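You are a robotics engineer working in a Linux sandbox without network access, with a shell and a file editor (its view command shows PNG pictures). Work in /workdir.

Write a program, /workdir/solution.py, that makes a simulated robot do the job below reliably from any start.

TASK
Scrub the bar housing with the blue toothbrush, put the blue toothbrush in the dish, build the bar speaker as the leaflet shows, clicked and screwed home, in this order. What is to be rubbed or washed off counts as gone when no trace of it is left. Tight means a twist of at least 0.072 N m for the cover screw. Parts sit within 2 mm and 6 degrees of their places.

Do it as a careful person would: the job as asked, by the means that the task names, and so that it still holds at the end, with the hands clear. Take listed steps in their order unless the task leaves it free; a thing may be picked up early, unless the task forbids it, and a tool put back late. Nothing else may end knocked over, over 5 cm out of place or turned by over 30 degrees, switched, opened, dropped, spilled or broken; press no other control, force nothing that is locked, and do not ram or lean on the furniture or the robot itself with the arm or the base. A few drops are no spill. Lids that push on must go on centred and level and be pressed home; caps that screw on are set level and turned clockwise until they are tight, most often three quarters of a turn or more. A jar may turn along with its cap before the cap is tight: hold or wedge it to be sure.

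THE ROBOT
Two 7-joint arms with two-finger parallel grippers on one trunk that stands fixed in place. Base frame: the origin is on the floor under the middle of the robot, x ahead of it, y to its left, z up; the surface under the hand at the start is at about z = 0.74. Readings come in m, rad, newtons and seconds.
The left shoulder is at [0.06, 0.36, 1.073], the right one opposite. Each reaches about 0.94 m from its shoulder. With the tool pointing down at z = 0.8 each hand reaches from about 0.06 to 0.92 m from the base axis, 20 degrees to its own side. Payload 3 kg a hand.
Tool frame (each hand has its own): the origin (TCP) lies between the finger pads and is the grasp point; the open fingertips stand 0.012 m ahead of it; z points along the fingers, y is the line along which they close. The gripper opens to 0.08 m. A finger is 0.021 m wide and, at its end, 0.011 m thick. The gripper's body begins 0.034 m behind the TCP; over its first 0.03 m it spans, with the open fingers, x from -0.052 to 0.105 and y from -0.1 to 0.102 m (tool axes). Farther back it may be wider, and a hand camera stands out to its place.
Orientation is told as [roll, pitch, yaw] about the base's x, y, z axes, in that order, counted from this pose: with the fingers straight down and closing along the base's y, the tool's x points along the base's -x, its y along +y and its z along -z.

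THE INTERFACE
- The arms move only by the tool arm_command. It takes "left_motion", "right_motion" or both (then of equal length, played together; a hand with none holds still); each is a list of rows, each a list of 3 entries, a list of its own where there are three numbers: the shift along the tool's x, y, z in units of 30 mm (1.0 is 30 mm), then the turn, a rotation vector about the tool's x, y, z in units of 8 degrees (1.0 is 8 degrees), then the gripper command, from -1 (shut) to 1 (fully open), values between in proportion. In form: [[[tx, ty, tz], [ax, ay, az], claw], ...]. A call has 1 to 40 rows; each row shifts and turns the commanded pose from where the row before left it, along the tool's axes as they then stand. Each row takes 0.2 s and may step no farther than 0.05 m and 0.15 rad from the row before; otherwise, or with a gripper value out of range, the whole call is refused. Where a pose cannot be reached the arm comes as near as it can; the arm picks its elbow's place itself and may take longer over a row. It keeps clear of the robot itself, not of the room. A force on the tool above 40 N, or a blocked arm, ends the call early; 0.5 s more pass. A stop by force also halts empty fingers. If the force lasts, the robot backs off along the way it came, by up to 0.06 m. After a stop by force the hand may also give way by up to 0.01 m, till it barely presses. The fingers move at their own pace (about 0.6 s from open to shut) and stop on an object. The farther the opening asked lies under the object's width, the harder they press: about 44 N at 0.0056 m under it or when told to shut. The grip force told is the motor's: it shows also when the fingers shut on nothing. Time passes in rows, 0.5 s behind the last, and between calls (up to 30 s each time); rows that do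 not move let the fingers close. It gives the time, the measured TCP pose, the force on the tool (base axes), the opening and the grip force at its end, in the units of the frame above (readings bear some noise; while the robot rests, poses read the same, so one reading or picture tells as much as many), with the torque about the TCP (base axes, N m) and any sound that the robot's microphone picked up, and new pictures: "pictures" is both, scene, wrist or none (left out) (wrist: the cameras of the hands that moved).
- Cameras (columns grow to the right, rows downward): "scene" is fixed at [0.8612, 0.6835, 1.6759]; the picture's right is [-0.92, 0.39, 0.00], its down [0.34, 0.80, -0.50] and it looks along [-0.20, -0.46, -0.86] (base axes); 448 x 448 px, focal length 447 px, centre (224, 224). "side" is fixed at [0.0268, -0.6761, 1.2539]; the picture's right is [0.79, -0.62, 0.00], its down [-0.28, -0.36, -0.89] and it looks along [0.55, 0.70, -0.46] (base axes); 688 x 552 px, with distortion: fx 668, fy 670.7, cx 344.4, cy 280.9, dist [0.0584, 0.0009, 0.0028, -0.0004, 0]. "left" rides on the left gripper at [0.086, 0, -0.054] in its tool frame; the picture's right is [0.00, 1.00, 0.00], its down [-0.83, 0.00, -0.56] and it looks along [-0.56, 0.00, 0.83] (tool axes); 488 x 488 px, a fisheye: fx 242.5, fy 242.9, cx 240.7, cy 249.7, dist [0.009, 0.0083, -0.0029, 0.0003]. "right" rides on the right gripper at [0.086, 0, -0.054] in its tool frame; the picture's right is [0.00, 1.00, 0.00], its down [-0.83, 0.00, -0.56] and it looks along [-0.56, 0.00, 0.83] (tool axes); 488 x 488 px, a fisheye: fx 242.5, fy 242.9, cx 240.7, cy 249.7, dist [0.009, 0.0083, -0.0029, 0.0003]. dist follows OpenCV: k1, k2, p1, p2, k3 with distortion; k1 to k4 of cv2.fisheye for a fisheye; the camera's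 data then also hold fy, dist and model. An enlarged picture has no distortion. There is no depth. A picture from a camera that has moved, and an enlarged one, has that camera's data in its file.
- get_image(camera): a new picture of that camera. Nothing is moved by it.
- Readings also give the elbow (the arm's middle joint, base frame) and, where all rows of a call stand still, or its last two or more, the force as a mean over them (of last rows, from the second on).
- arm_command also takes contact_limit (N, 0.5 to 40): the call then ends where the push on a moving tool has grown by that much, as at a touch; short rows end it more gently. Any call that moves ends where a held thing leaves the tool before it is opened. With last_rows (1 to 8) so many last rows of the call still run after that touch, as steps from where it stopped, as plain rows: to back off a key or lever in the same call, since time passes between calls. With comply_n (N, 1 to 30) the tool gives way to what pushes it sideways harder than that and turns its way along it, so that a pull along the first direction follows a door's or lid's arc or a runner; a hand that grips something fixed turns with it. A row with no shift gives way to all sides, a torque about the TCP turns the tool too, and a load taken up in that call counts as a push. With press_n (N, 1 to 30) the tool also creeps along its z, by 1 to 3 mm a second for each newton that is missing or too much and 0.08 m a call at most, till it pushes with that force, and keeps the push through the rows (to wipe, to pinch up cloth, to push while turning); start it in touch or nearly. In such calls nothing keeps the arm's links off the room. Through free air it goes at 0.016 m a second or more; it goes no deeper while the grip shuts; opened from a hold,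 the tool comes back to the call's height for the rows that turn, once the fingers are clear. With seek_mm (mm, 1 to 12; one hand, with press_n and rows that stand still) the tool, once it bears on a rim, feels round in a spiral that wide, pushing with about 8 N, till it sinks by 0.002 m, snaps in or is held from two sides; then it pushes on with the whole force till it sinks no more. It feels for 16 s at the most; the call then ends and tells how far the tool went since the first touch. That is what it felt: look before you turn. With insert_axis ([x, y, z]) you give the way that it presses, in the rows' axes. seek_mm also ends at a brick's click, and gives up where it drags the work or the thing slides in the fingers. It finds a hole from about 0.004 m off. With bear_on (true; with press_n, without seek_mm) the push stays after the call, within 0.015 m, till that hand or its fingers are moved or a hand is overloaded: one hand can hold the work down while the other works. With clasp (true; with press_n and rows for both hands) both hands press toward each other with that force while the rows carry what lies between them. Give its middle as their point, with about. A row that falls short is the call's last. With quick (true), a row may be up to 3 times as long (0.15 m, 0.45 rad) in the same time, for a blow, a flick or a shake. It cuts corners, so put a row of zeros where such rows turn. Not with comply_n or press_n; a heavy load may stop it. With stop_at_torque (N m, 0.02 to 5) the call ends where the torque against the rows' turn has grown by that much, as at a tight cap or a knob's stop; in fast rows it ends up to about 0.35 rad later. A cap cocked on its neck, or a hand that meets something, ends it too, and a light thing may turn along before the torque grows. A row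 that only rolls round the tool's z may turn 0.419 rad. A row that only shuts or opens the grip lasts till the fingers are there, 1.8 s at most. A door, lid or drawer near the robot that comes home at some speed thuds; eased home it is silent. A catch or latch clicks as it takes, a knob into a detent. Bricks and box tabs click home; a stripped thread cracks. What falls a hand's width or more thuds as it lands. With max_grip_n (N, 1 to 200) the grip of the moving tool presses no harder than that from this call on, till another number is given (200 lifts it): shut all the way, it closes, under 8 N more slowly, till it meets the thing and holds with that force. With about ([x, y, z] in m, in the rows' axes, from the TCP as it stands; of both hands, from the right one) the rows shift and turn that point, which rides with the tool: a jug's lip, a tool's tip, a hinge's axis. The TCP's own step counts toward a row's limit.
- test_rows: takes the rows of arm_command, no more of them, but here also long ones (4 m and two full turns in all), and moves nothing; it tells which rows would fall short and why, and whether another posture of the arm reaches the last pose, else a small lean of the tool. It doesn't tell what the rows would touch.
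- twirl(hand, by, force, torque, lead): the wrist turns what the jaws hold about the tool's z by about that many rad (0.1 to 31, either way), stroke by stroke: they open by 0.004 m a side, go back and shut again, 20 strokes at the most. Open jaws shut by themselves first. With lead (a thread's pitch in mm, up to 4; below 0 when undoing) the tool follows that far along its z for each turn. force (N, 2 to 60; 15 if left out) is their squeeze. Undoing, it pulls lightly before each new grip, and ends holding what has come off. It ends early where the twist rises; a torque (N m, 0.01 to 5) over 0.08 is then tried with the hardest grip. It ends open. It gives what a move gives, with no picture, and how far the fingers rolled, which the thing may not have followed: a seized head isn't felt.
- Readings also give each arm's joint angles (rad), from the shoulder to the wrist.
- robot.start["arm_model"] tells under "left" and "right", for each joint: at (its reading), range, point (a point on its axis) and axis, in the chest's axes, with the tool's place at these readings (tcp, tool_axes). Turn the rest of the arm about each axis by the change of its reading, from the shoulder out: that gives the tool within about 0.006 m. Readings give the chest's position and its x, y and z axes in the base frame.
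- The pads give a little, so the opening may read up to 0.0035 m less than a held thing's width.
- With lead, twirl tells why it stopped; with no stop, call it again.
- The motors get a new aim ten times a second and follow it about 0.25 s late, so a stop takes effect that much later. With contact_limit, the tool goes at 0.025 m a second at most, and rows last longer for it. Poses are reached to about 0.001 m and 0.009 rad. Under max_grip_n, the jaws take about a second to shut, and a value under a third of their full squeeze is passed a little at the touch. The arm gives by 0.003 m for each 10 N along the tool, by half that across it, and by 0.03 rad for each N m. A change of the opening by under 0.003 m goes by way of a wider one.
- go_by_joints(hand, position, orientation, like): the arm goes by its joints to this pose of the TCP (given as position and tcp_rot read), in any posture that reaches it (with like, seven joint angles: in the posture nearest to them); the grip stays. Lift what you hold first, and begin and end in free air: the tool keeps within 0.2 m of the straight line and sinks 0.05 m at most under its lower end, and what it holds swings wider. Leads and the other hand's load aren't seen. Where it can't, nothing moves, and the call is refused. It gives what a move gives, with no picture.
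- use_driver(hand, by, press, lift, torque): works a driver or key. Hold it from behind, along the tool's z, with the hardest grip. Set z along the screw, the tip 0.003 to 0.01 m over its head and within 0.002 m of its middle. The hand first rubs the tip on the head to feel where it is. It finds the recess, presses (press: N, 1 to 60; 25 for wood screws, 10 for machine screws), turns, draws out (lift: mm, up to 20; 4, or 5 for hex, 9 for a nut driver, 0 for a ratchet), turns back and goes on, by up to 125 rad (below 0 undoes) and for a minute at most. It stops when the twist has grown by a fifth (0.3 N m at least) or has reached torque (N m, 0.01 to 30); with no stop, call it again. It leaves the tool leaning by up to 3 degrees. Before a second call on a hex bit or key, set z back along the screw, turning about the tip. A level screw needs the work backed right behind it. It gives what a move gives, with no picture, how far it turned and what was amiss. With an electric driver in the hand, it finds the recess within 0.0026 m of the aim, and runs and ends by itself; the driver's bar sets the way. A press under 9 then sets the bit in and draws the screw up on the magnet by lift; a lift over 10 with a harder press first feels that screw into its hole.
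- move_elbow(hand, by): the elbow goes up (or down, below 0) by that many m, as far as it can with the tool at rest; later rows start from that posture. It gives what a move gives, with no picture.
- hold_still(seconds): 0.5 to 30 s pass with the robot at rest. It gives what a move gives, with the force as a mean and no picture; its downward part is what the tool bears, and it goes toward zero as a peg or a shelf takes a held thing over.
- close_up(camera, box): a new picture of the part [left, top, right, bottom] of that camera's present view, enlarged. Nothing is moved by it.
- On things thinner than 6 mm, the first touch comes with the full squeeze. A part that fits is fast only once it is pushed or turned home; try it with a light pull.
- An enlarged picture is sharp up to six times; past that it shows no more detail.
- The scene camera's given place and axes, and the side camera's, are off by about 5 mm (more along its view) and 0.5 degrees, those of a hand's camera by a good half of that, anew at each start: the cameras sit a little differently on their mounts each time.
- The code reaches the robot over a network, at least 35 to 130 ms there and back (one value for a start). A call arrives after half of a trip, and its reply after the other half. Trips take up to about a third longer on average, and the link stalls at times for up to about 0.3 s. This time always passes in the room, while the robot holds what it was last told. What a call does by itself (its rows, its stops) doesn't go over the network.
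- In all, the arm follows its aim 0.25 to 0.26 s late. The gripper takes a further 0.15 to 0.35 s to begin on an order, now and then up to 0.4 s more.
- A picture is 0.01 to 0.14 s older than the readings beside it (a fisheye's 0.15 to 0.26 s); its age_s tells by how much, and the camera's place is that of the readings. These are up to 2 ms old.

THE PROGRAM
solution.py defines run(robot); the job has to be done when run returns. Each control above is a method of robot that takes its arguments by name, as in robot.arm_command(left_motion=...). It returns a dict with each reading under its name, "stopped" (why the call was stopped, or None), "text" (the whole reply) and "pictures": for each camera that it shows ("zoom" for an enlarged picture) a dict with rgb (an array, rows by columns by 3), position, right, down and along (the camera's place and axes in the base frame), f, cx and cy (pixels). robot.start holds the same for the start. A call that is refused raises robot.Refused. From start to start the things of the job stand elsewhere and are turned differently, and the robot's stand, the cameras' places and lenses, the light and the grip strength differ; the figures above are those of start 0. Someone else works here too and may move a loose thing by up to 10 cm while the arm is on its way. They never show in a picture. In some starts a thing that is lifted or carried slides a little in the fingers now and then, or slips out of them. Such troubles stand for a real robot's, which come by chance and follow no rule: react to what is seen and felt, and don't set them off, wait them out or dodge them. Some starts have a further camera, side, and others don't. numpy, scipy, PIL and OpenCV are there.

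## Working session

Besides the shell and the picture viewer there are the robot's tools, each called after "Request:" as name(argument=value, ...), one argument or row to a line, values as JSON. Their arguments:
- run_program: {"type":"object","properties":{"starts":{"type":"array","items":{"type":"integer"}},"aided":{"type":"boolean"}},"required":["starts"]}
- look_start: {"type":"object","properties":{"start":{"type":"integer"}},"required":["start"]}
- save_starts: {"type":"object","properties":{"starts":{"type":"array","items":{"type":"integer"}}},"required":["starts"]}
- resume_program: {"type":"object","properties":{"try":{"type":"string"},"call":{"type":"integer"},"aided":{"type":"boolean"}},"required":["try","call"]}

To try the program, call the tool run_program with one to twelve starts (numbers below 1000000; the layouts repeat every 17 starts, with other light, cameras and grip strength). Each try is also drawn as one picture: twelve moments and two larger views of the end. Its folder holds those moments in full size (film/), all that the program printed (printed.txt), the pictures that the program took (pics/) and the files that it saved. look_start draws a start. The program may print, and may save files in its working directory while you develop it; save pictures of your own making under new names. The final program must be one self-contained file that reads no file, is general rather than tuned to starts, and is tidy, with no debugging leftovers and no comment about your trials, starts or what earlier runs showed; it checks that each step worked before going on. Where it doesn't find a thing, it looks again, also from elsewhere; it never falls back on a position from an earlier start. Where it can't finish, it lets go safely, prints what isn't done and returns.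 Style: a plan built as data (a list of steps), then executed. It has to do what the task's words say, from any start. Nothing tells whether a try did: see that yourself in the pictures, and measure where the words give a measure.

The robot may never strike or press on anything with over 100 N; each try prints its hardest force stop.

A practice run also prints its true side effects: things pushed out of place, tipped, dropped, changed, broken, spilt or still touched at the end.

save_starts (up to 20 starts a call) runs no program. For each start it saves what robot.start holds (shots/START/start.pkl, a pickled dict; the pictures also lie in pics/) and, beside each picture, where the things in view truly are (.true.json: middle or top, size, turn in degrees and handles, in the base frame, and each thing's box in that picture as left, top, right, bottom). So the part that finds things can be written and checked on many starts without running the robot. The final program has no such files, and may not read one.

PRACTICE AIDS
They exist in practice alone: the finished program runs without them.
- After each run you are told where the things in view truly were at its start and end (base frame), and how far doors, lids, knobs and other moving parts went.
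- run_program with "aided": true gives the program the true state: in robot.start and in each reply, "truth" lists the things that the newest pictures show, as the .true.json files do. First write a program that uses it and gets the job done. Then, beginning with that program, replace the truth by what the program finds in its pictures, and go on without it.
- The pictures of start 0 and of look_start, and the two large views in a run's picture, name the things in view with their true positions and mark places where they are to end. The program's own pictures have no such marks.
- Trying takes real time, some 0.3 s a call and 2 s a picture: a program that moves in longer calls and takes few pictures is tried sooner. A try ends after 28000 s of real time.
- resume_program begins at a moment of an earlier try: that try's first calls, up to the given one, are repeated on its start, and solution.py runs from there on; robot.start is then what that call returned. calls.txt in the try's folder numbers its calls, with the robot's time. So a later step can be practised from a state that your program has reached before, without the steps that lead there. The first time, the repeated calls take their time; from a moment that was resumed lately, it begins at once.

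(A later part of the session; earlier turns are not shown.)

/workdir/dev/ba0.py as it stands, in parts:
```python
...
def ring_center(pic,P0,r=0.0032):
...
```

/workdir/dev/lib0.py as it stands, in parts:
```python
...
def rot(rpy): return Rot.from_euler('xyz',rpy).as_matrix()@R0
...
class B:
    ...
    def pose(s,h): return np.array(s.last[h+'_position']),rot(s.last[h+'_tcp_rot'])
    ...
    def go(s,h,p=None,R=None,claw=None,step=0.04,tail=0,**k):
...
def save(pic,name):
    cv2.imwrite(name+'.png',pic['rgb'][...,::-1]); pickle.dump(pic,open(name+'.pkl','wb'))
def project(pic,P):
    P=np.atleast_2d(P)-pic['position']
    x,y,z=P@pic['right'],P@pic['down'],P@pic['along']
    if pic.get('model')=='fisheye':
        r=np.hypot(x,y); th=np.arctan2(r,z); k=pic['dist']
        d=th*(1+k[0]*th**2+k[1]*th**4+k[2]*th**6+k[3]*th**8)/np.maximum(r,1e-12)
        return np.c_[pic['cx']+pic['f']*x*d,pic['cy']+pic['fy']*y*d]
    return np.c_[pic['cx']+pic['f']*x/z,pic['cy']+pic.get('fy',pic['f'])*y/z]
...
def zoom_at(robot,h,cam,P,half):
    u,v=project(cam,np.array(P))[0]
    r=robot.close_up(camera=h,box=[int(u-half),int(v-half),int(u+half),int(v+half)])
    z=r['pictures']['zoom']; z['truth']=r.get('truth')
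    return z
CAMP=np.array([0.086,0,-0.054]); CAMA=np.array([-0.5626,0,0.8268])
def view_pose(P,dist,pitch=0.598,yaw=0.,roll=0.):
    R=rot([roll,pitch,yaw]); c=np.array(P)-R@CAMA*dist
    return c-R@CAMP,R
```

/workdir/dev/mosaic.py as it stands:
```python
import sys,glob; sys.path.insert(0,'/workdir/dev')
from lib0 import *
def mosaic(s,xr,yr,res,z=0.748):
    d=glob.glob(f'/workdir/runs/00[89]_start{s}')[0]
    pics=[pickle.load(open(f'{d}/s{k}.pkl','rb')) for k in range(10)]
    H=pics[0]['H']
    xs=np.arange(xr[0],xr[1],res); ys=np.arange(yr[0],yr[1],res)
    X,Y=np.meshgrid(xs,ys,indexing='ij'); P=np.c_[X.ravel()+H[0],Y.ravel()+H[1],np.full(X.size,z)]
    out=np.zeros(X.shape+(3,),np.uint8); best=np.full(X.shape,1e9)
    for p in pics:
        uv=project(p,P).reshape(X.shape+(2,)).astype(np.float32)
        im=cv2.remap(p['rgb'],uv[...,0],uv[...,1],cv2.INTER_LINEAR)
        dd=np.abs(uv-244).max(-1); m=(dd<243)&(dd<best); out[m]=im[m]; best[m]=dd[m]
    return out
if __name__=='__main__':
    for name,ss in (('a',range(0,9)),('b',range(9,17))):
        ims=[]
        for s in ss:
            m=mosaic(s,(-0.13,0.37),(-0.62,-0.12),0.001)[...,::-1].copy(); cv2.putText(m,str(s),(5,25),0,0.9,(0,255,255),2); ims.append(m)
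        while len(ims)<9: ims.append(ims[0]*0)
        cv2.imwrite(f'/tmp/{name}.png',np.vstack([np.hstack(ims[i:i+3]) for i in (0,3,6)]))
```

View /tmp/a.png

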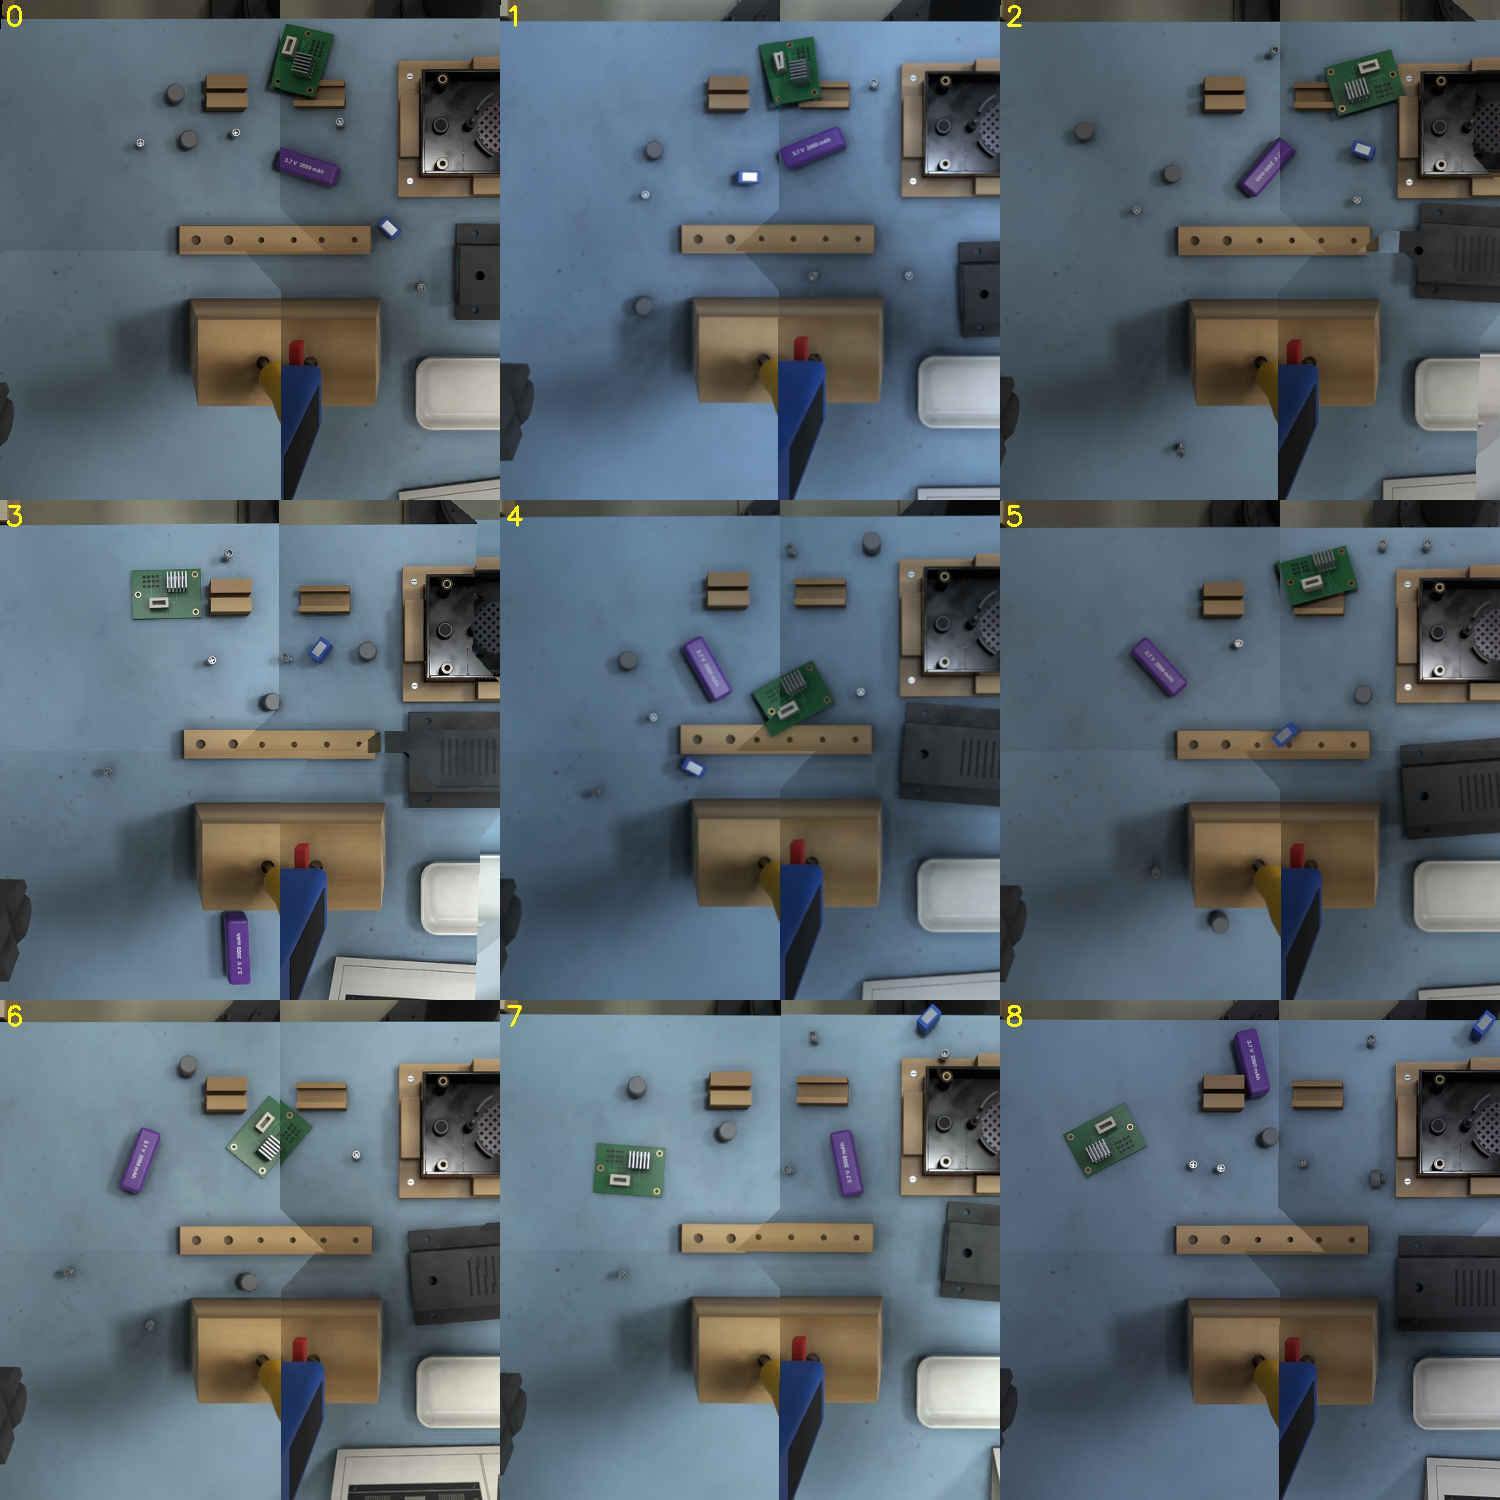

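View /tmp/b.png

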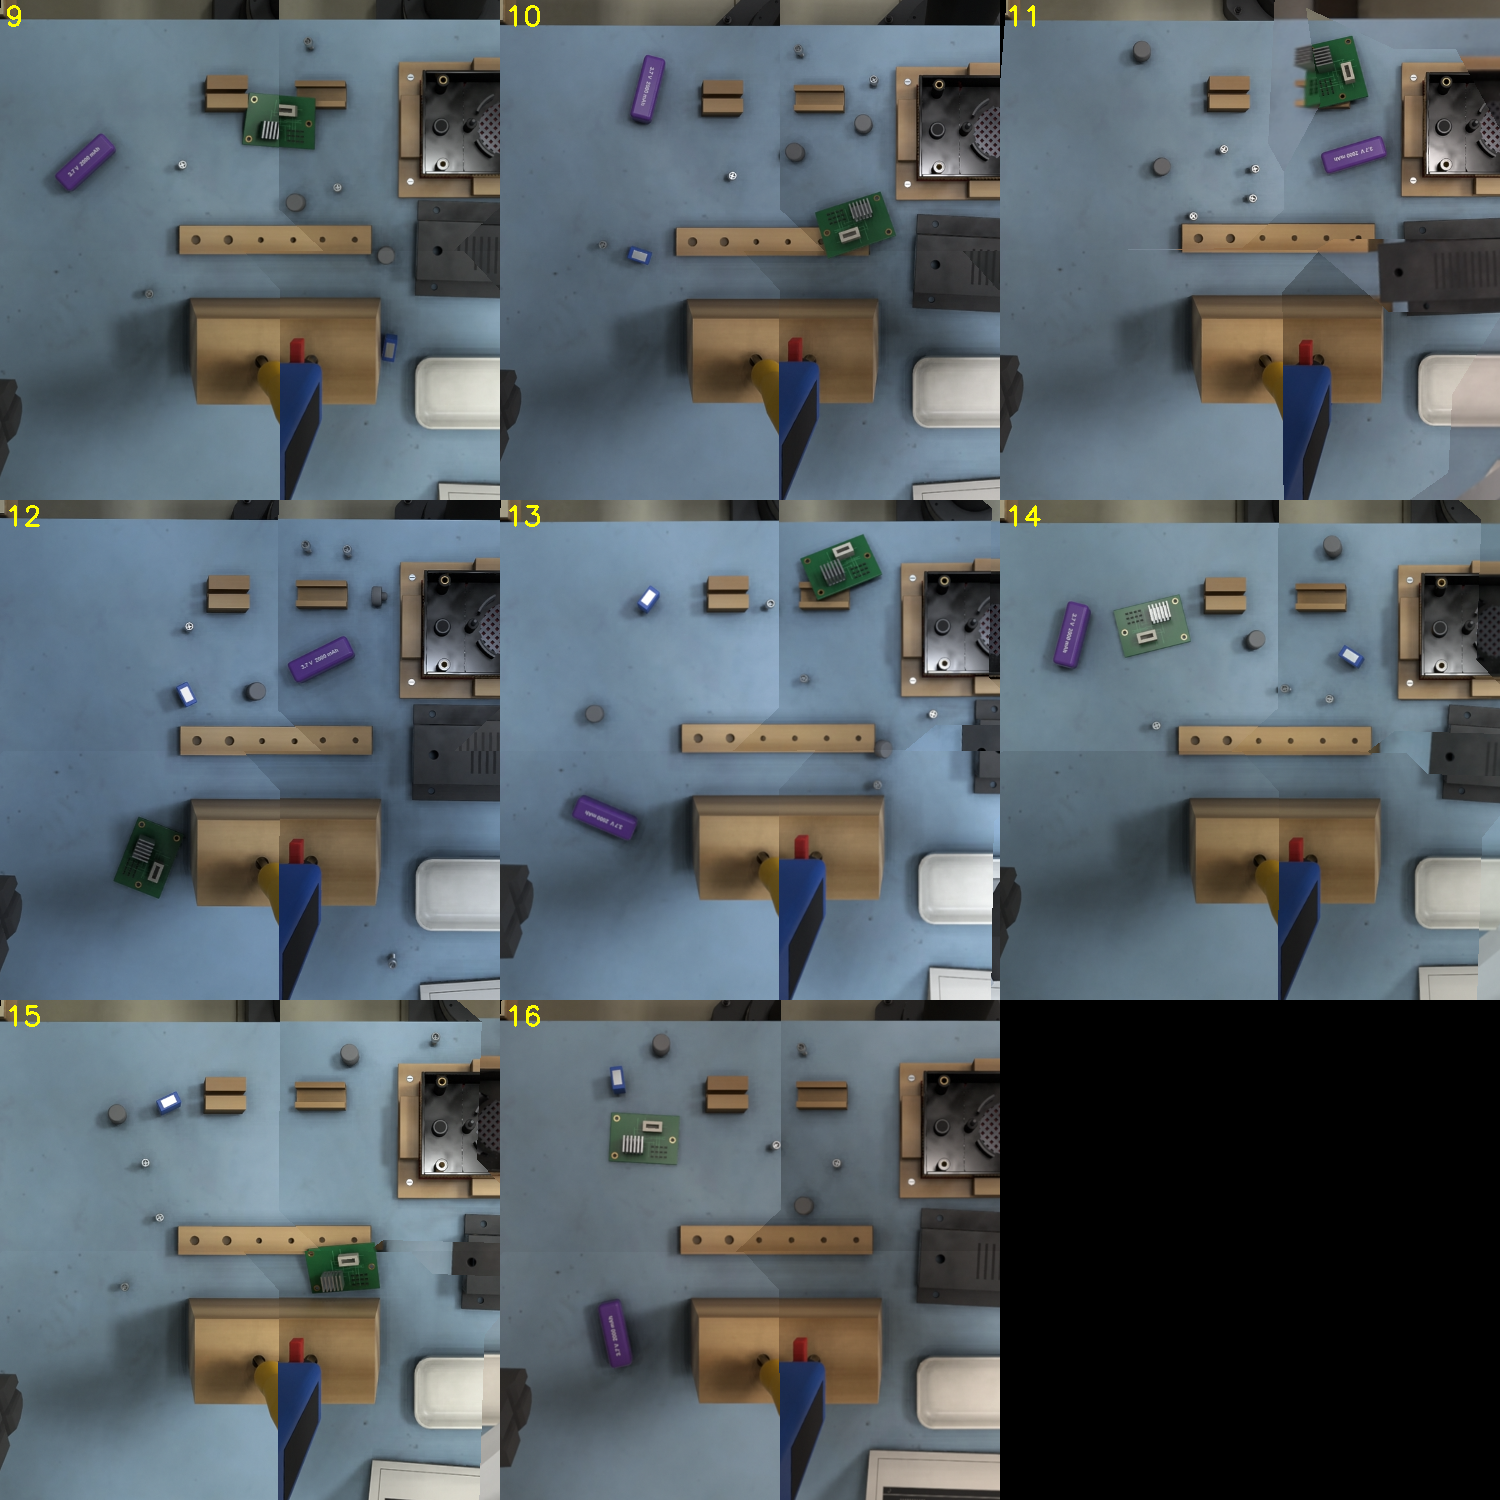

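```bash
cd /workdir
cat > solution.py <<'E'
import sys, os
sys.path.insert(0,'/workdir/dev')
from lib0 import *
def run(robot):
    b=B(robot)
    def still(h,P,half,name):
        b.last=robot.hold_still(seconds=1.5)
        p,R=b.pose(h); Rc=R@np.array([[0,1,0],[-0.8268,0,-0.5626],CAMA]).T
        cam=dict(robot.start['pictures'][h]); cam['position']=p+R@CAMP; cam['right'],cam['down'],cam['along']=Rc.T
        z=zoom_at(robot,h,cam,P,half); z['tcp']={k:b.pose(k) for k in ('left','right')}; z['open']={k:b.last[k+'_opening'] for k in ('left','right')}; save(z,name)
    # calibration views
    b.go('right',[0.45,-0.4,1.07])
    for h,yc,yaws in (('left',0.25,(0,1.2,-1.2,-2.2)),('right',-0.11,(0,0.8,-0.8,1.5))):
        for k,yaw in enumerate(yaws):
            for j,(pitch,dist) in enumerate(((0.5,0.32),(0.1,0.16))):
                P=[0.515,yc,0.775]
                if h=='right' and k>1 and j==1: dist=0.2
                p,R=view_pose(P,dist,pitch,yaw)
                if j==0: b.go(h,b.cmd[h][0]*[1,1,0]+[0,0,p[2]])
                b.go(h,p,R); still(h,P,min(110,0.06/dist*242),f'c_{h}{k}{j}')
        b.go(h,b.cmd[h][0]*[1,1,0]+[0,0,1.0])
        b.go(h,[0.45,0.35 if h=='left' else -0.35,1.07],rot([0,0,0]))
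    # the right hand seen by the left camera
    b.go('left',[0.45,0.12,1.06],rot([0,-0.9,-np.pi/2]))
    for k,(yaw,claw) in enumerate(((0,1),(np.pi/2,1),(np.pi/2,-1),(-np.pi/2,0))):
        b.go('right',[0.45,-0.15,1.02],rot([0,0,yaw]),claw=claw)
        still('left',[0.45,-0.15,1.09],95,f'hand{k}')
        if k<3: still('left',[0.45,-0.15,1.035],42,f'fing{k}')
    for k,claw in enumerate((1,0,-1)):
        b.go('right',claw=claw,tail=3)
        p,R=b.pose('right'); still('right',p,110 if k==0 else 70,f'own{k}')
E
```

```text
(no output)
```

Request:
run_program(
  starts=[0],
)

```text
start 0: the program ran to its end; ended at 136 s after 89 calls; force stops 0; side effects: none; picture: runs/010_start0/film.png
truly, at the start (base frame, m): blue toothbrush middle [0.76, 0.229, 0.758], turned -90.0 degrees; bar housing middle [0.515, 0.07, 0.764], turned -90.0 degrees; bar dish top [0.775, -0.015, 0.744], turned -90.0 degrees; bar cover middle [0.659, 0.106, 0.754], turned -90.0 degrees; driver gasket middle [0.484, 0.463, 0.752], turned -92.0 degrees; bar driver middle [0.666, 0.408, 0.753], turned 30.0 degrees; bass tube middle [0.628, 0.512, 0.755], turned -124.0 degrees; driver gasket middle [0.48, 0.369, 0.752], turned -90.0 degrees; bar driver middle [0.724, 0.572, 0.753], turned 50.0 degrees; bass tube middle [0.783, 0.385, 0.755], turned 30.0 degrees; bar battery middle [0.553, -0.242, 0.749], turned -18.0 degrees; main board middle [0.446, -0.249, 0.754], turned 166.0 degrees; driver clamp middle [0.423, 0.151, 0.751], turned -94.0 degrees; rubber foot middle [0.526, -0.362, 0.747], turned -3.0 degrees; driver clamp middle [0.887, 0.376, 0.751], turned -130.0 degrees; rubber foot middle [0.481, -0.375, 0.747], turned -113.0 degrees
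truly, at the end (base frame, m): blue toothbrush middle [0.76, 0.229, 0.758], turned -90.0 degrees; bar housing middle [0.515, 0.07, 0.764], turned -90.0 degrees; bar dish top [0.775, -0.015, 0.744], turned -90.0 degrees; bar cover middle [0.659, 0.106, 0.754], turned -90.0 degrees; driver gasket middle [0.484, 0.463, 0.752], turned -92.0 degrees; bar driver middle [0.666, 0.408, 0.753], turned 30.0 degrees; bass tube middle [0.628, 0.512, 0.755], turned -124.0 degrees; driver gasket middle [0.48, 0.369, 0.752], turned -90.0 degrees; bar driver middle [0.724, 0.572, 0.753], turned 50.0 degrees; bass tube middle [0.783, 0.385, 0.755], turned 30.0 degrees; bar battery middle [0.553, -0.242, 0.749], turned -18.0 degrees; main board middle [0.446, -0.249, 0.754], turned 166.0 degrees; driver clamp middle [0.423, 0.151, 0.751], turned -94.0 degrees; rubber foot middle [0.526, -0.362, 0.747], turned -3.0 degrees; driver clamp middle [0.887, 0.376, 0.751], turned -130.0 degrees; rubber foot middle [0.481, -0.375, 0.747], turned -113.0 degrees
```

```bash
cd /workdir; cat > dev/viz.py <<'E'
import sys,glob; sys.path.insert(0,'/workdir/dev')
from lib0 import *
def load(f): return pickle.load(open(f,'rb'))
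def rect(pic,O,U,V,ur,vr,px=488,grid=10,gamma=0.7):
    """picture rectified on the plane O+u*U+v*V; u to the right, v downward; ranges in mm; ticks labelled"""
    O,U,V=map(np.array,(O,U,V)); s=px/max(abs(ur[1]-ur[0]),abs(vr[1]-vr[0]))
    us=ur[0]+(np.arange(int(abs(ur[1]-ur[0])*s))+0.)/s*np.sign(ur[1]-ur[0]); vs=vr[0]+(np.arange(int(abs(vr[1]-vr[0])*s))+0.)/s*np.sign(vr[1]-vr[0])
    A,Bv=np.meshgrid(us,vs); P=O+(A.ravel()[:,None]*U+Bv.ravel()[:,None]*V)/1000
    uv=project(pic,P).reshape(A.shape+(2,)).astype(np.float32)
    im=cv2.remap(pic['rgb'],uv[...,0],uv[...,1],cv2.INTER_CUBIC)[...,::-1]
    im=(255*(im/255.)**gamma).astype(np.uint8).copy(); ov=im.copy()
    for u in np.arange(np.ceil(min(ur)/grid)*grid,max(ur),grid):
        x=int(round(abs(u-ur[0])*s)); cv2.line(ov,(x,0),(x,9999),(0,255,255),1); cv2.putText(im,'%g'%u,(x+1,10),0,0.33,(0,255,255)); cv2.putText(ov,'%g'%u,(x+1,10),0,0.33,(0,255,255))
    for v in np.arange(np.ceil(min(vr)/grid)*grid,max(vr),grid):
        y=int(round(abs(v-vr[0])*s)); cv2.line(ov,(0,y),(9999,y),(0,255,255),1); cv2.putText(im,'%g'%v,(0,y-2),0,0.33,(0,255,255)); cv2.putText(ov,'%g'%v,(0,y-2),0,0.33,(0,255,255))
    return cv2.addWeighted(im,0.75,ov,0.25,0)
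def sheet(ims,nc,out='/tmp/a.png'):
    h=max(i.shape[0] for i in ims); w=max(i.shape[1] for i in ims)
    S=np.zeros((h*((len(ims)+nc-1)//nc),w*nc,3),np.uint8)
    for k,i in enumerate(ims): S[h*(k//nc):h*(k//nc)+i.shape[0],w*(k%nc):w*(k%nc)+i.shape[1]]=i
    cv2.imwrite(out,S)
E
cd runs/010_start0; python3 - <<'E'
import sys; sys.path.insert(0,'/workdir/dev')
from viz import *
ims=[]
for k,ax in ((0,0),(1,1),(3,1)):
    p=load(f'hand{k}.pkl'); t,R=p['tcp']['right']
    ims.append(rect(p,t,R[:,ax],R[:,2],(-130,130),(-220,40),grid=20))
for k,ax in ((0,0),(1,1),(2,1)):
    p=load(f'fing{k}.pkl'); t,R=p['tcp']['right']
    ims.append(rect(p,t+(R[:,1]*0.045 if k==0 else 0),R[:,ax],R[:,2],(-55,55),(-75,35),grid=10))
sheet(ims,3)
E
```

```text
(no output)
```

View /tmp/a.png

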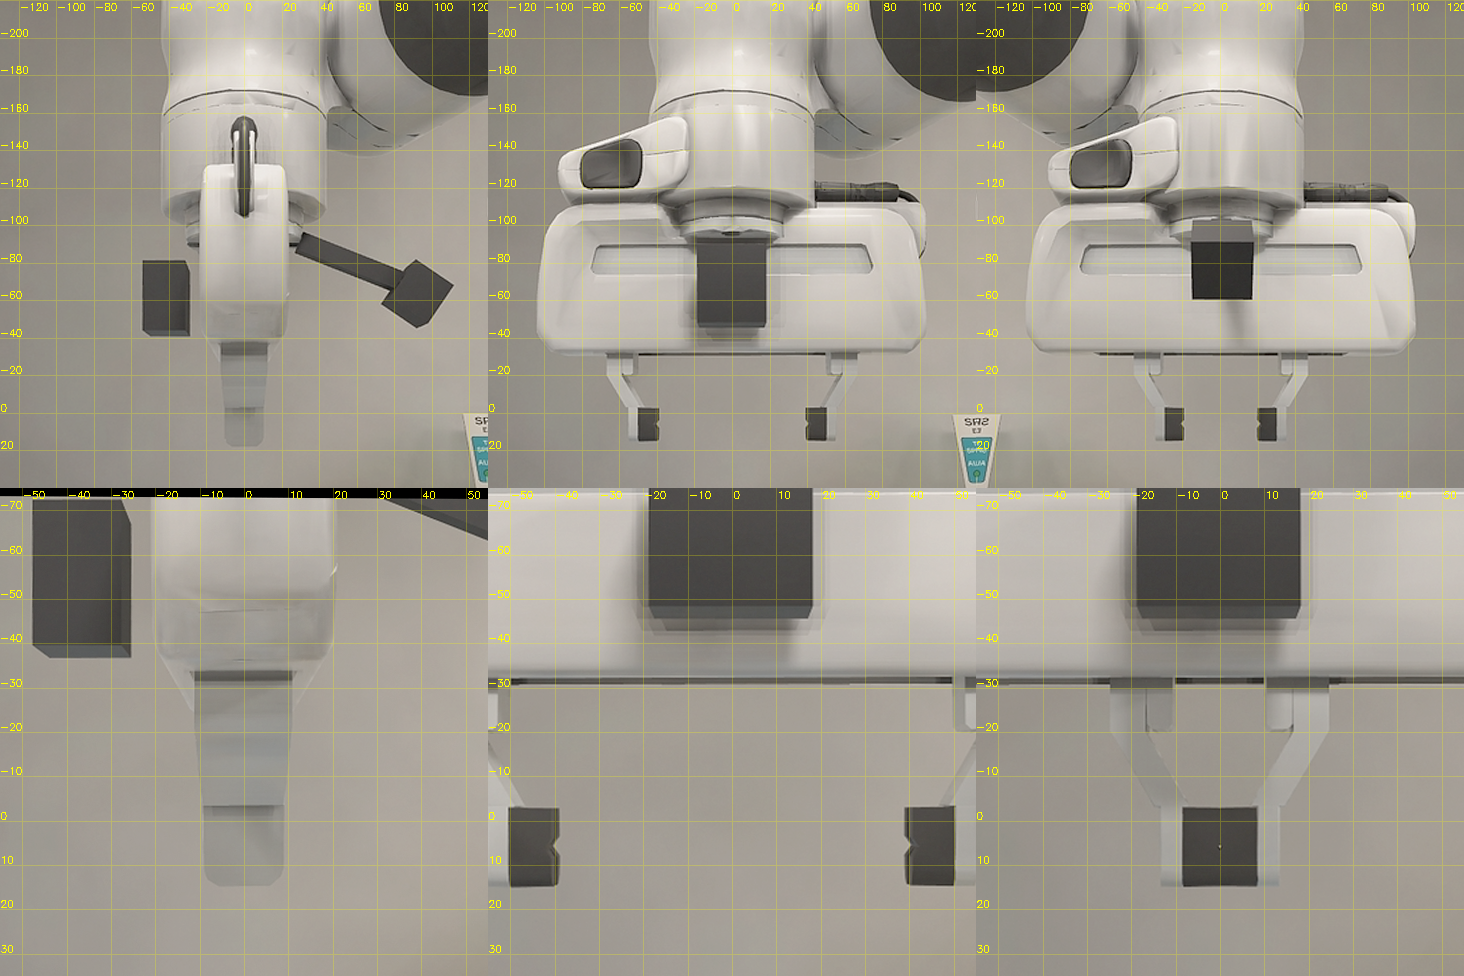

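```bash
cd /workdir
cd runs/010_start0; cat > /workdir/dev/ba2.py <<'E'
exec(open('/workdir/dev/ba0.py').read().split("for h,yc in")[0])
for h,yc in (('left',0.07+0.181),('right',0.07-0.181)):
    obs=[];A=[];y=[];rr=[]
    for f in sorted(glob.glob(f'c_{h}??.pkl')):
        pic=pickle.load(open(f,'rb'))
        p,R=pic['tcp'][h]; Rc=np.array([pic['right'],pic['down'],pic['along']]).T
        A.append(np.c_[R,np.eye(3)]); y.append(pic['position']-p); rr.append(Rot.from_matrix(R.T@Rc).as_rotvec())
        for j,dx in enumerate((-0.038,0.038)):
            uv,s,r,P=ring_center(pic,np.array([0.515+dx,yc,0.775]))
            print('%.0f'%s,end=' ')
            if s>8: obs.append((pic,j,uv))
    A=np.vstack(A);y=np.concatenate(y); s=np.linalg.lstsq(A,y,rcond=None)[0]; print(s*1000,np.round((A@s-y)*1000,2),np.mean(rr,0),np.std(rr,0))
    for mode in ('tool','both'):
        def res(x):
            out=[]
            for pic,j,uv in obs:
                Rc=np.array([pic['right'],pic['down'],pic['along']]).T
                q=dict(pic); Rn=Rc
                if mode!='base': q['position']=pic['position']+Rc@x[:3]; Rn=Rc@Rot.from_rotvec(x[3:6]).as_matrix()
                if mode[:4]!='tool': Rn=Rot.from_rotvec(x[12:15]).as_matrix()@Rn
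                if mode[-1]=='f': q['f']=q['f']*(1+x[15])
                q['right'],q['down'],q['along']=Rn.T
                P=x[6+3*j:9+3*j]
                out+=list((project(q,P)[0]-uv)*np.linalg.norm(P-q['position'])/q['f']*1000)
            return np.array(out+list(x[:3]/0.003*0.1)+list(x[3:6]/0.005*0.1)+list(x[12:]/0.005*0.1))
        s=least_squares(res,np.r_[np.zeros(6),0.477,yc,0.777,0.553,yc,0.777,0,0,0,0],x_scale=1e-3)
        print(h,mode,np.round(s.x*1000,1),'rms mm %.3f %.3f'%(np.sqrt((s.fun[:-10]**2).mean()),np.abs(s.fun[:-10]).max()))
        print(np.round(s.fun[:-10],2))
E
python3 /workdir/dev/ba2.py
```

```text
15 31 34 28 9 34 -1 31 4 36 22 21 33 3 21 24 [ 86.2532   0.1439 -54.2553  -0.7126  -0.7632  -0.0351] [-0.13  0.09  0.28 -0.26  0.1   0.04  0.11 -0.15 -0.12  0.06  0.25 -0.1   0.14 -0.3  -0.22 -0.07 -0.14  0.04  0.16  0.01  0.08 -0.02  0.14  0.  ] [-0.4679 -0.467   1.5192] [0.0011 0.001  0.0008]
left tool [ -0.4   1.   -1.2  -2.1  -1.4  -0.5 476.  250.4 775.  553.  250.5 774.8   0.    0.    0.    0. ] rms mm 0.113 0.208
[-0.   -0.05 -0.02  0.1   0.08 -0.01  0.05 -0.18 -0.04 -0.08 -0.02 -0.18  0.07  0.2  -0.09  0.19  0.04  0.09  0.11  0.12  0.15  0.03 -0.21 -0.07 -0.13 -0.15]
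left both [ -0.7   1.7  -1.7  -0.3  -0.6  -0.8 476.  250.  775.6 553.  250.2 775.5  -1.6   0.    0.4   0. ] rms mm 0.081 0.183
[ 0.06 -0.07  0.07  0.1  -0.03 -0.09 -0.06 -0.18 -0.03  0.01 -0.01 -0.04  0.04  0.12 -0.11  0.06  0.07  0.13  0.06  0.15  0.02 -0.05 -0.04 -0.02 -0.04 -0.11]
19 31 35 30 8 30 31 30 8 38 31 29 36 37 31 32 [ 86.1155  -0.1178 -53.8364  -1.7764   0.5313  -0.3806] [ 0.04  0.11 -0.05 -0.22  0.2  -0.04  0.11 -0.3   0.2   0.14  0.22  0.02  0.01 -0.18  0.1   0.01 -0.06 -0.02  0.05  0.01  0.05 -0.14  0.   -0.28] [-0.4687 -0.4677  1.5195] [0.0006 0.0009 0.0005]
right tool [   0.9   -0.6    2.1    1.7    0.9   -2.1  474.9 -110.4  776.   551.7 -110.1  775.8    0.     0.     0.     0. ] rms mm 0.153 0.296
[ 0.14  0.05  0.14  0.22  0.12 -0.3   0.28 -0.21 -0.04 -0.09 -0.16  0.24 -0.12  0.24 -0.27  0.09 -0.17  0.07  0.02  0.   -0.02 -0.18  0.09 -0.12 -0.03  0.02
  0.03 -0.04]
right both [   0.1   -0.8    1.6    0.9    3.4   -5.9  475.  -111.4  775.8  551.9 -110.6  775.8   -2.8   -0.4    1.3    0. ] rms mm 0.128 0.262
[ 0.21 -0.03  0.18  0.18  0.08 -0.19  0.17 -0.17 -0.04 -0.01 -0.14  0.16 -0.15  0.18 -0.26 -0.06 -0.08  0.15 -0.05  0.08 -0.06 -0.08 -0.01 -0.01  0.09 -0.08
  0.05 -0.1 ]
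```

```bash
cd /workdir
cat >> dev/viz.py <<'E'
CAL={'left':([-0.4,1,-1.2],[-2.1,-1.4,-0.5],[0.71,0.76,0.04]),'right':([0.9,-0.6,2.1],[1.7,0.9,-2.1],[1.78,-0.53,0.38])}
def fix(pic,h=None):
    h=h or pic['hand']; t,r,b=[np.array(a)/1000 for a in CAL[h]]
    Rc=np.array([pic['right'],pic['down'],pic['along']]).T; q=dict(pic)
    q['position']=pic['position']+Rc@t+b; q['right'],q['down'],q['along']=(Rc@Rot.from_rotvec(r).as_matrix()).T
    return q
def lf(n): return fix(load(n+'.pkl'))
X,Y,Z=np.eye(3)
E
cat >> dev/lib0.py <<'E'
def still(b,h,P,size,name,wait=1.2):
    robot=b.r
    if wait: b.last=robot.hold_still(seconds=wait)
    p,R=b.pose(h); Rc=R@np.array([[0,1,0],[-0.8268,0,-0.5626],CAMA]).T
    cam=dict(f=242.5,fy=242.9,cx=240.7,cy=249.7,dist=[0.009,0.0083,-0.0029,0.0003],model='fisheye'); cam['position']=p+R@CAMP; cam['right'],cam['down'],cam['along']=Rc.T
    half=np.clip(size/2/np.linalg.norm(cam['position']-P)*242,36,120)
    z=zoom_at(robot,h,cam,P,half); z['hand']=h; z['tcp']={k:b.pose(k) for k in ('left','right')}; z['open']={k:b.last[k+'_opening'] for k in ('left','right')}; save(z,name)
    return z
def shot(b,h,P,size,name,dist=0.17,pitch=0.598,yaw=0,safe=0.88):
    p,R=view_pose(P,dist,pitch,yaw)
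    c=b.cmd[h][0]; zs=max(safe,p[2])
    if c[2]<safe: b.go(h,[c[0],c[1],safe])
    b.go(h,[p[0],p[1],zs],R)
    if p[2]<zs: b.go(h,p,R)
    return still(b,h,P,size,name)
E
cat > solution.py <<'E'
import sys, os
sys.path.insert(0,'/workdir/dev')
from lib0 import *
def run(robot):
    b=B(robot); L,Rt='left','right'
    b.go(Rt,[0.45,-0.4,1.07])
    for k,y in enumerate((0.225,0.145,0.07,-0.005,-0.085)):
        shot(b,L,[0.515,y,0.76],0.11,f'ht{k}',0.25)
    for k,y in enumerate((0.225,0.145,0.07)):
        shot(b,L,[0.515,y,0.76],0.11,f'ho{k}',0.22,-0.1)
    shot(b,L,[0.659,0.26,0.76],0.11,'cov_t',0.25)
    shot(b,L,[0.659,0.30,0.755],0.11,'cov_s',0.26,-0.5,-np.pi/2)
    shot(b,L,[0.666,0.408,0.755],0.07,'drv_t',0.2)
    shot(b,L,[0.666,0.408,0.755],0.07,'drv_s',0.25,-0.6)
    shot(b,L,[0.628,0.512,0.755],0.05,'tube_t',0.2)
    shot(b,L,[0.628,0.512,0.755],0.05,'tube_s',0.22,-0.55)
    shot(b,L,[0.48,0.415,0.755],0.2,'rail_t',0.25)
    shot(b,L,[0.48,0.369,0.755],0.07,'gas_t',0.2)
    shot(b,L,[0.48,0.369,0.75],0.07,'gas_s',0.2,-0.65,np.pi/2*0)
    shot(b,L,[0.423,0.151,0.755],0.1,'cl_t',0.2)
    shot(b,L,[0.423,0.151,0.752],0.1,'cl_s',0.22,-0.7)
    shot(b,L,[0.76,0.229,0.758],0.21,'br_t',0.25)
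    shot(b,L,[0.76,0.229,0.758],0.21,'br_s',0.25,-0.2)
    still(b,L,[0.76,0.155,0.758],0.06,'br_h',0)
    shot(b,L,[0.775,-0.015,0.745],0.26,'dish_t',0.25)
    b.go(L,[0.6,0.1,1.0]); b.go(L,[0.80,0.06,1.0],rot([0,-0.6,0]))
    b.last=robot.hold_still(seconds=1)
    r=robot.get_image(camera=L); r['pictures'][L]['hand']=L; save(r['pictures'][L],'leaf')
    for k,box in enumerate(([95,225,195,325],[190,130,300,240],[290,130,400,240])):
        save(robot.close_up(camera=L,box=box)['pictures']['zoom'],f'leaf{k}')
    b.go(L,[0.45,0.4,1.07],rot([0,0,0]))
    shot(b,Rt,[0.446,-0.249,0.754],0.09,'bd_t',0.2)
    shot(b,Rt,[0.446,-0.249,0.754],0.09,'bd_s',0.2,-0.3)
    shot(b,Rt,[0.553,-0.242,0.755],0.08,'bat_t',0.2)
    shot(b,Rt,[0.553,-0.242,0.755],0.08,'bat_s',0.22,-0.3)
    shot(b,Rt,[0.481,-0.375,0.747],0.04,'foot_t',0.15)
    shot(b,Rt,[0.481,-0.375,0.747],0.04,'foot_s',0.2,-0.75)
    still(b,Rt,[0.528,-0.41,0.747],0.03,'scr_s',0)
    shot(b,Rt,[0.528,-0.41,0.747],0.03,'scr_t',0.15)
    shot(b,Rt,[0.48,-0.28,0.75],0.18,'fix_t',0.22)
    shot(b,Rt,[0.48,-0.32,0.75],0.1,'fix_s',0.2,-0.3)
    shot(b,Rt,[0.612,-0.161,0.755],0.04,'plug_t',0.2,0.3)
    shot(b,Rt,[0.612,-0.161,0.755],0.04,'plug_s',0.2,-0.2,-0.67)
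    b.go(Rt,[0.45,-0.25,1.0])
    shot(b,Rt,[0.74,-0.27,0.86],0.28,'tool_s',0.36,-0.85,0,1.0)
    still(b,Rt,[0.74,-0.24,0.83],0.1,'tool_s2',0)
    b.go(Rt,[0.5,-0.45,1.0])
    shot(b,Rt,[0.74,-0.27,0.86],0.28,'tool_y',0.36,-0.8,1.0,1.0)
    b.go(Rt,b.cmd[Rt][0]*[1,1,0]+[0,0,1.03])
    shot(b,Rt,[0.74,-0.26,0.93],0.12,'tool_t',0.2,0.598,0,1.03)
    still(b,Rt,[0.70,-0.27,0.78],0.3,'tool_t2',0)
E
```

```text
(no output)
```

Request:
run_program(
  starts=[0],
)

```text
start 0: the program ran to its end; ended at 207 s after 165 calls; force stops 0; side effects: none; picture: runs/011_start0/film.png
truly, at the start (base frame, m): blue toothbrush middle [0.76, 0.229, 0.758], turned -90.0 degrees; bar housing middle [0.515, 0.07, 0.764], turned -90.0 degrees; bar dish top [0.775, -0.015, 0.744], turned -90.0 degrees; bar cover middle [0.659, 0.106, 0.754], turned -90.0 degrees; driver gasket middle [0.484, 0.463, 0.752], turned -92.0 degrees; bar driver middle [0.666, 0.408, 0.753], turned 30.0 degrees; bass tube middle [0.628, 0.512, 0.755], turned -124.0 degrees; driver gasket middle [0.48, 0.369, 0.752], turned -90.0 degrees; bar driver middle [0.724, 0.572, 0.753], turned 50.0 degrees; bass tube middle [0.783, 0.385, 0.755], turned 30.0 degrees; bar battery middle [0.553, -0.242, 0.749], turned -18.0 degrees; main board middle [0.446, -0.249, 0.754], turned 166.0 degrees; driver clamp middle [0.423, 0.151, 0.751], turned -94.0 degrees; rubber foot middle [0.526, -0.362, 0.747], turned -3.0 degrees; driver clamp middle [0.887, 0.376, 0.751], turned -130.0 degrees; rubber foot middle [0.481, -0.375, 0.747], turned -113.0 degrees
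truly, at the end (base frame, m): blue toothbrush middle [0.76, 0.229, 0.758], turned -90.0 degrees; bar housing middle [0.515, 0.07, 0.764], turned -90.0 degrees; bar dish top [0.775, -0.015, 0.744], turned -90.0 degrees; bar cover middle [0.659, 0.106, 0.754], turned -90.0 degrees; driver gasket middle [0.484, 0.463, 0.752], turned -92.0 degrees; bar driver middle [0.666, 0.408, 0.753], turned 30.0 degrees; bass tube middle [0.628, 0.512, 0.755], turned -124.0 degrees; driver gasket middle [0.48, 0.369, 0.752], turned -90.0 degrees; bar driver middle [0.724, 0.572, 0.753], turned 50.0 degrees; bass tube middle [0.783, 0.385, 0.755], turned 30.0 degrees; bar battery middle [0.553, -0.242, 0.749], turned -18.0 degrees; main board middle [0.446, -0.249, 0.754], turned 166.0 degrees; driver clamp middle [0.423, 0.151, 0.751], turned -94.0 degrees; rubber foot middle [0.526, -0.362, 0.747], turned -3.0 degrees; driver clamp middle [0.887, 0.376, 0.751], turned -130.0 degrees; rubber foot middle [0.481, -0.375, 0.747], turned -113.0 degrees
```

```bash
cd /workdir/runs/011_start0; python3 - <<'E'
import sys; sys.path.insert(0,'/workdir/dev')
from viz import *
O=[0.515,0.07,0.74]
ims=[]
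ims.append(rect(lf('ho0'),O,Y,-Z,(105,205),(-65,15),px=640,grid=5,gamma=0.5))
ims.append(rect(lf('ho1'),O,Y,-Z,(20,120),(-65,15),px=640,grid=5,gamma=0.5))
ims.append(rect(lf('ho2'),O,Y,-Z,(-50,50),(-65,15),px=640,grid=5,gamma=0.5))
ims.append(rect(lf('cov_s'),[0.659,0.306,0.74],X,-Z,(-55,55),(-45,15),px=640,grid=5,gamma=0.5))
sheet(ims,2)
E
```

```text
(no output)
```

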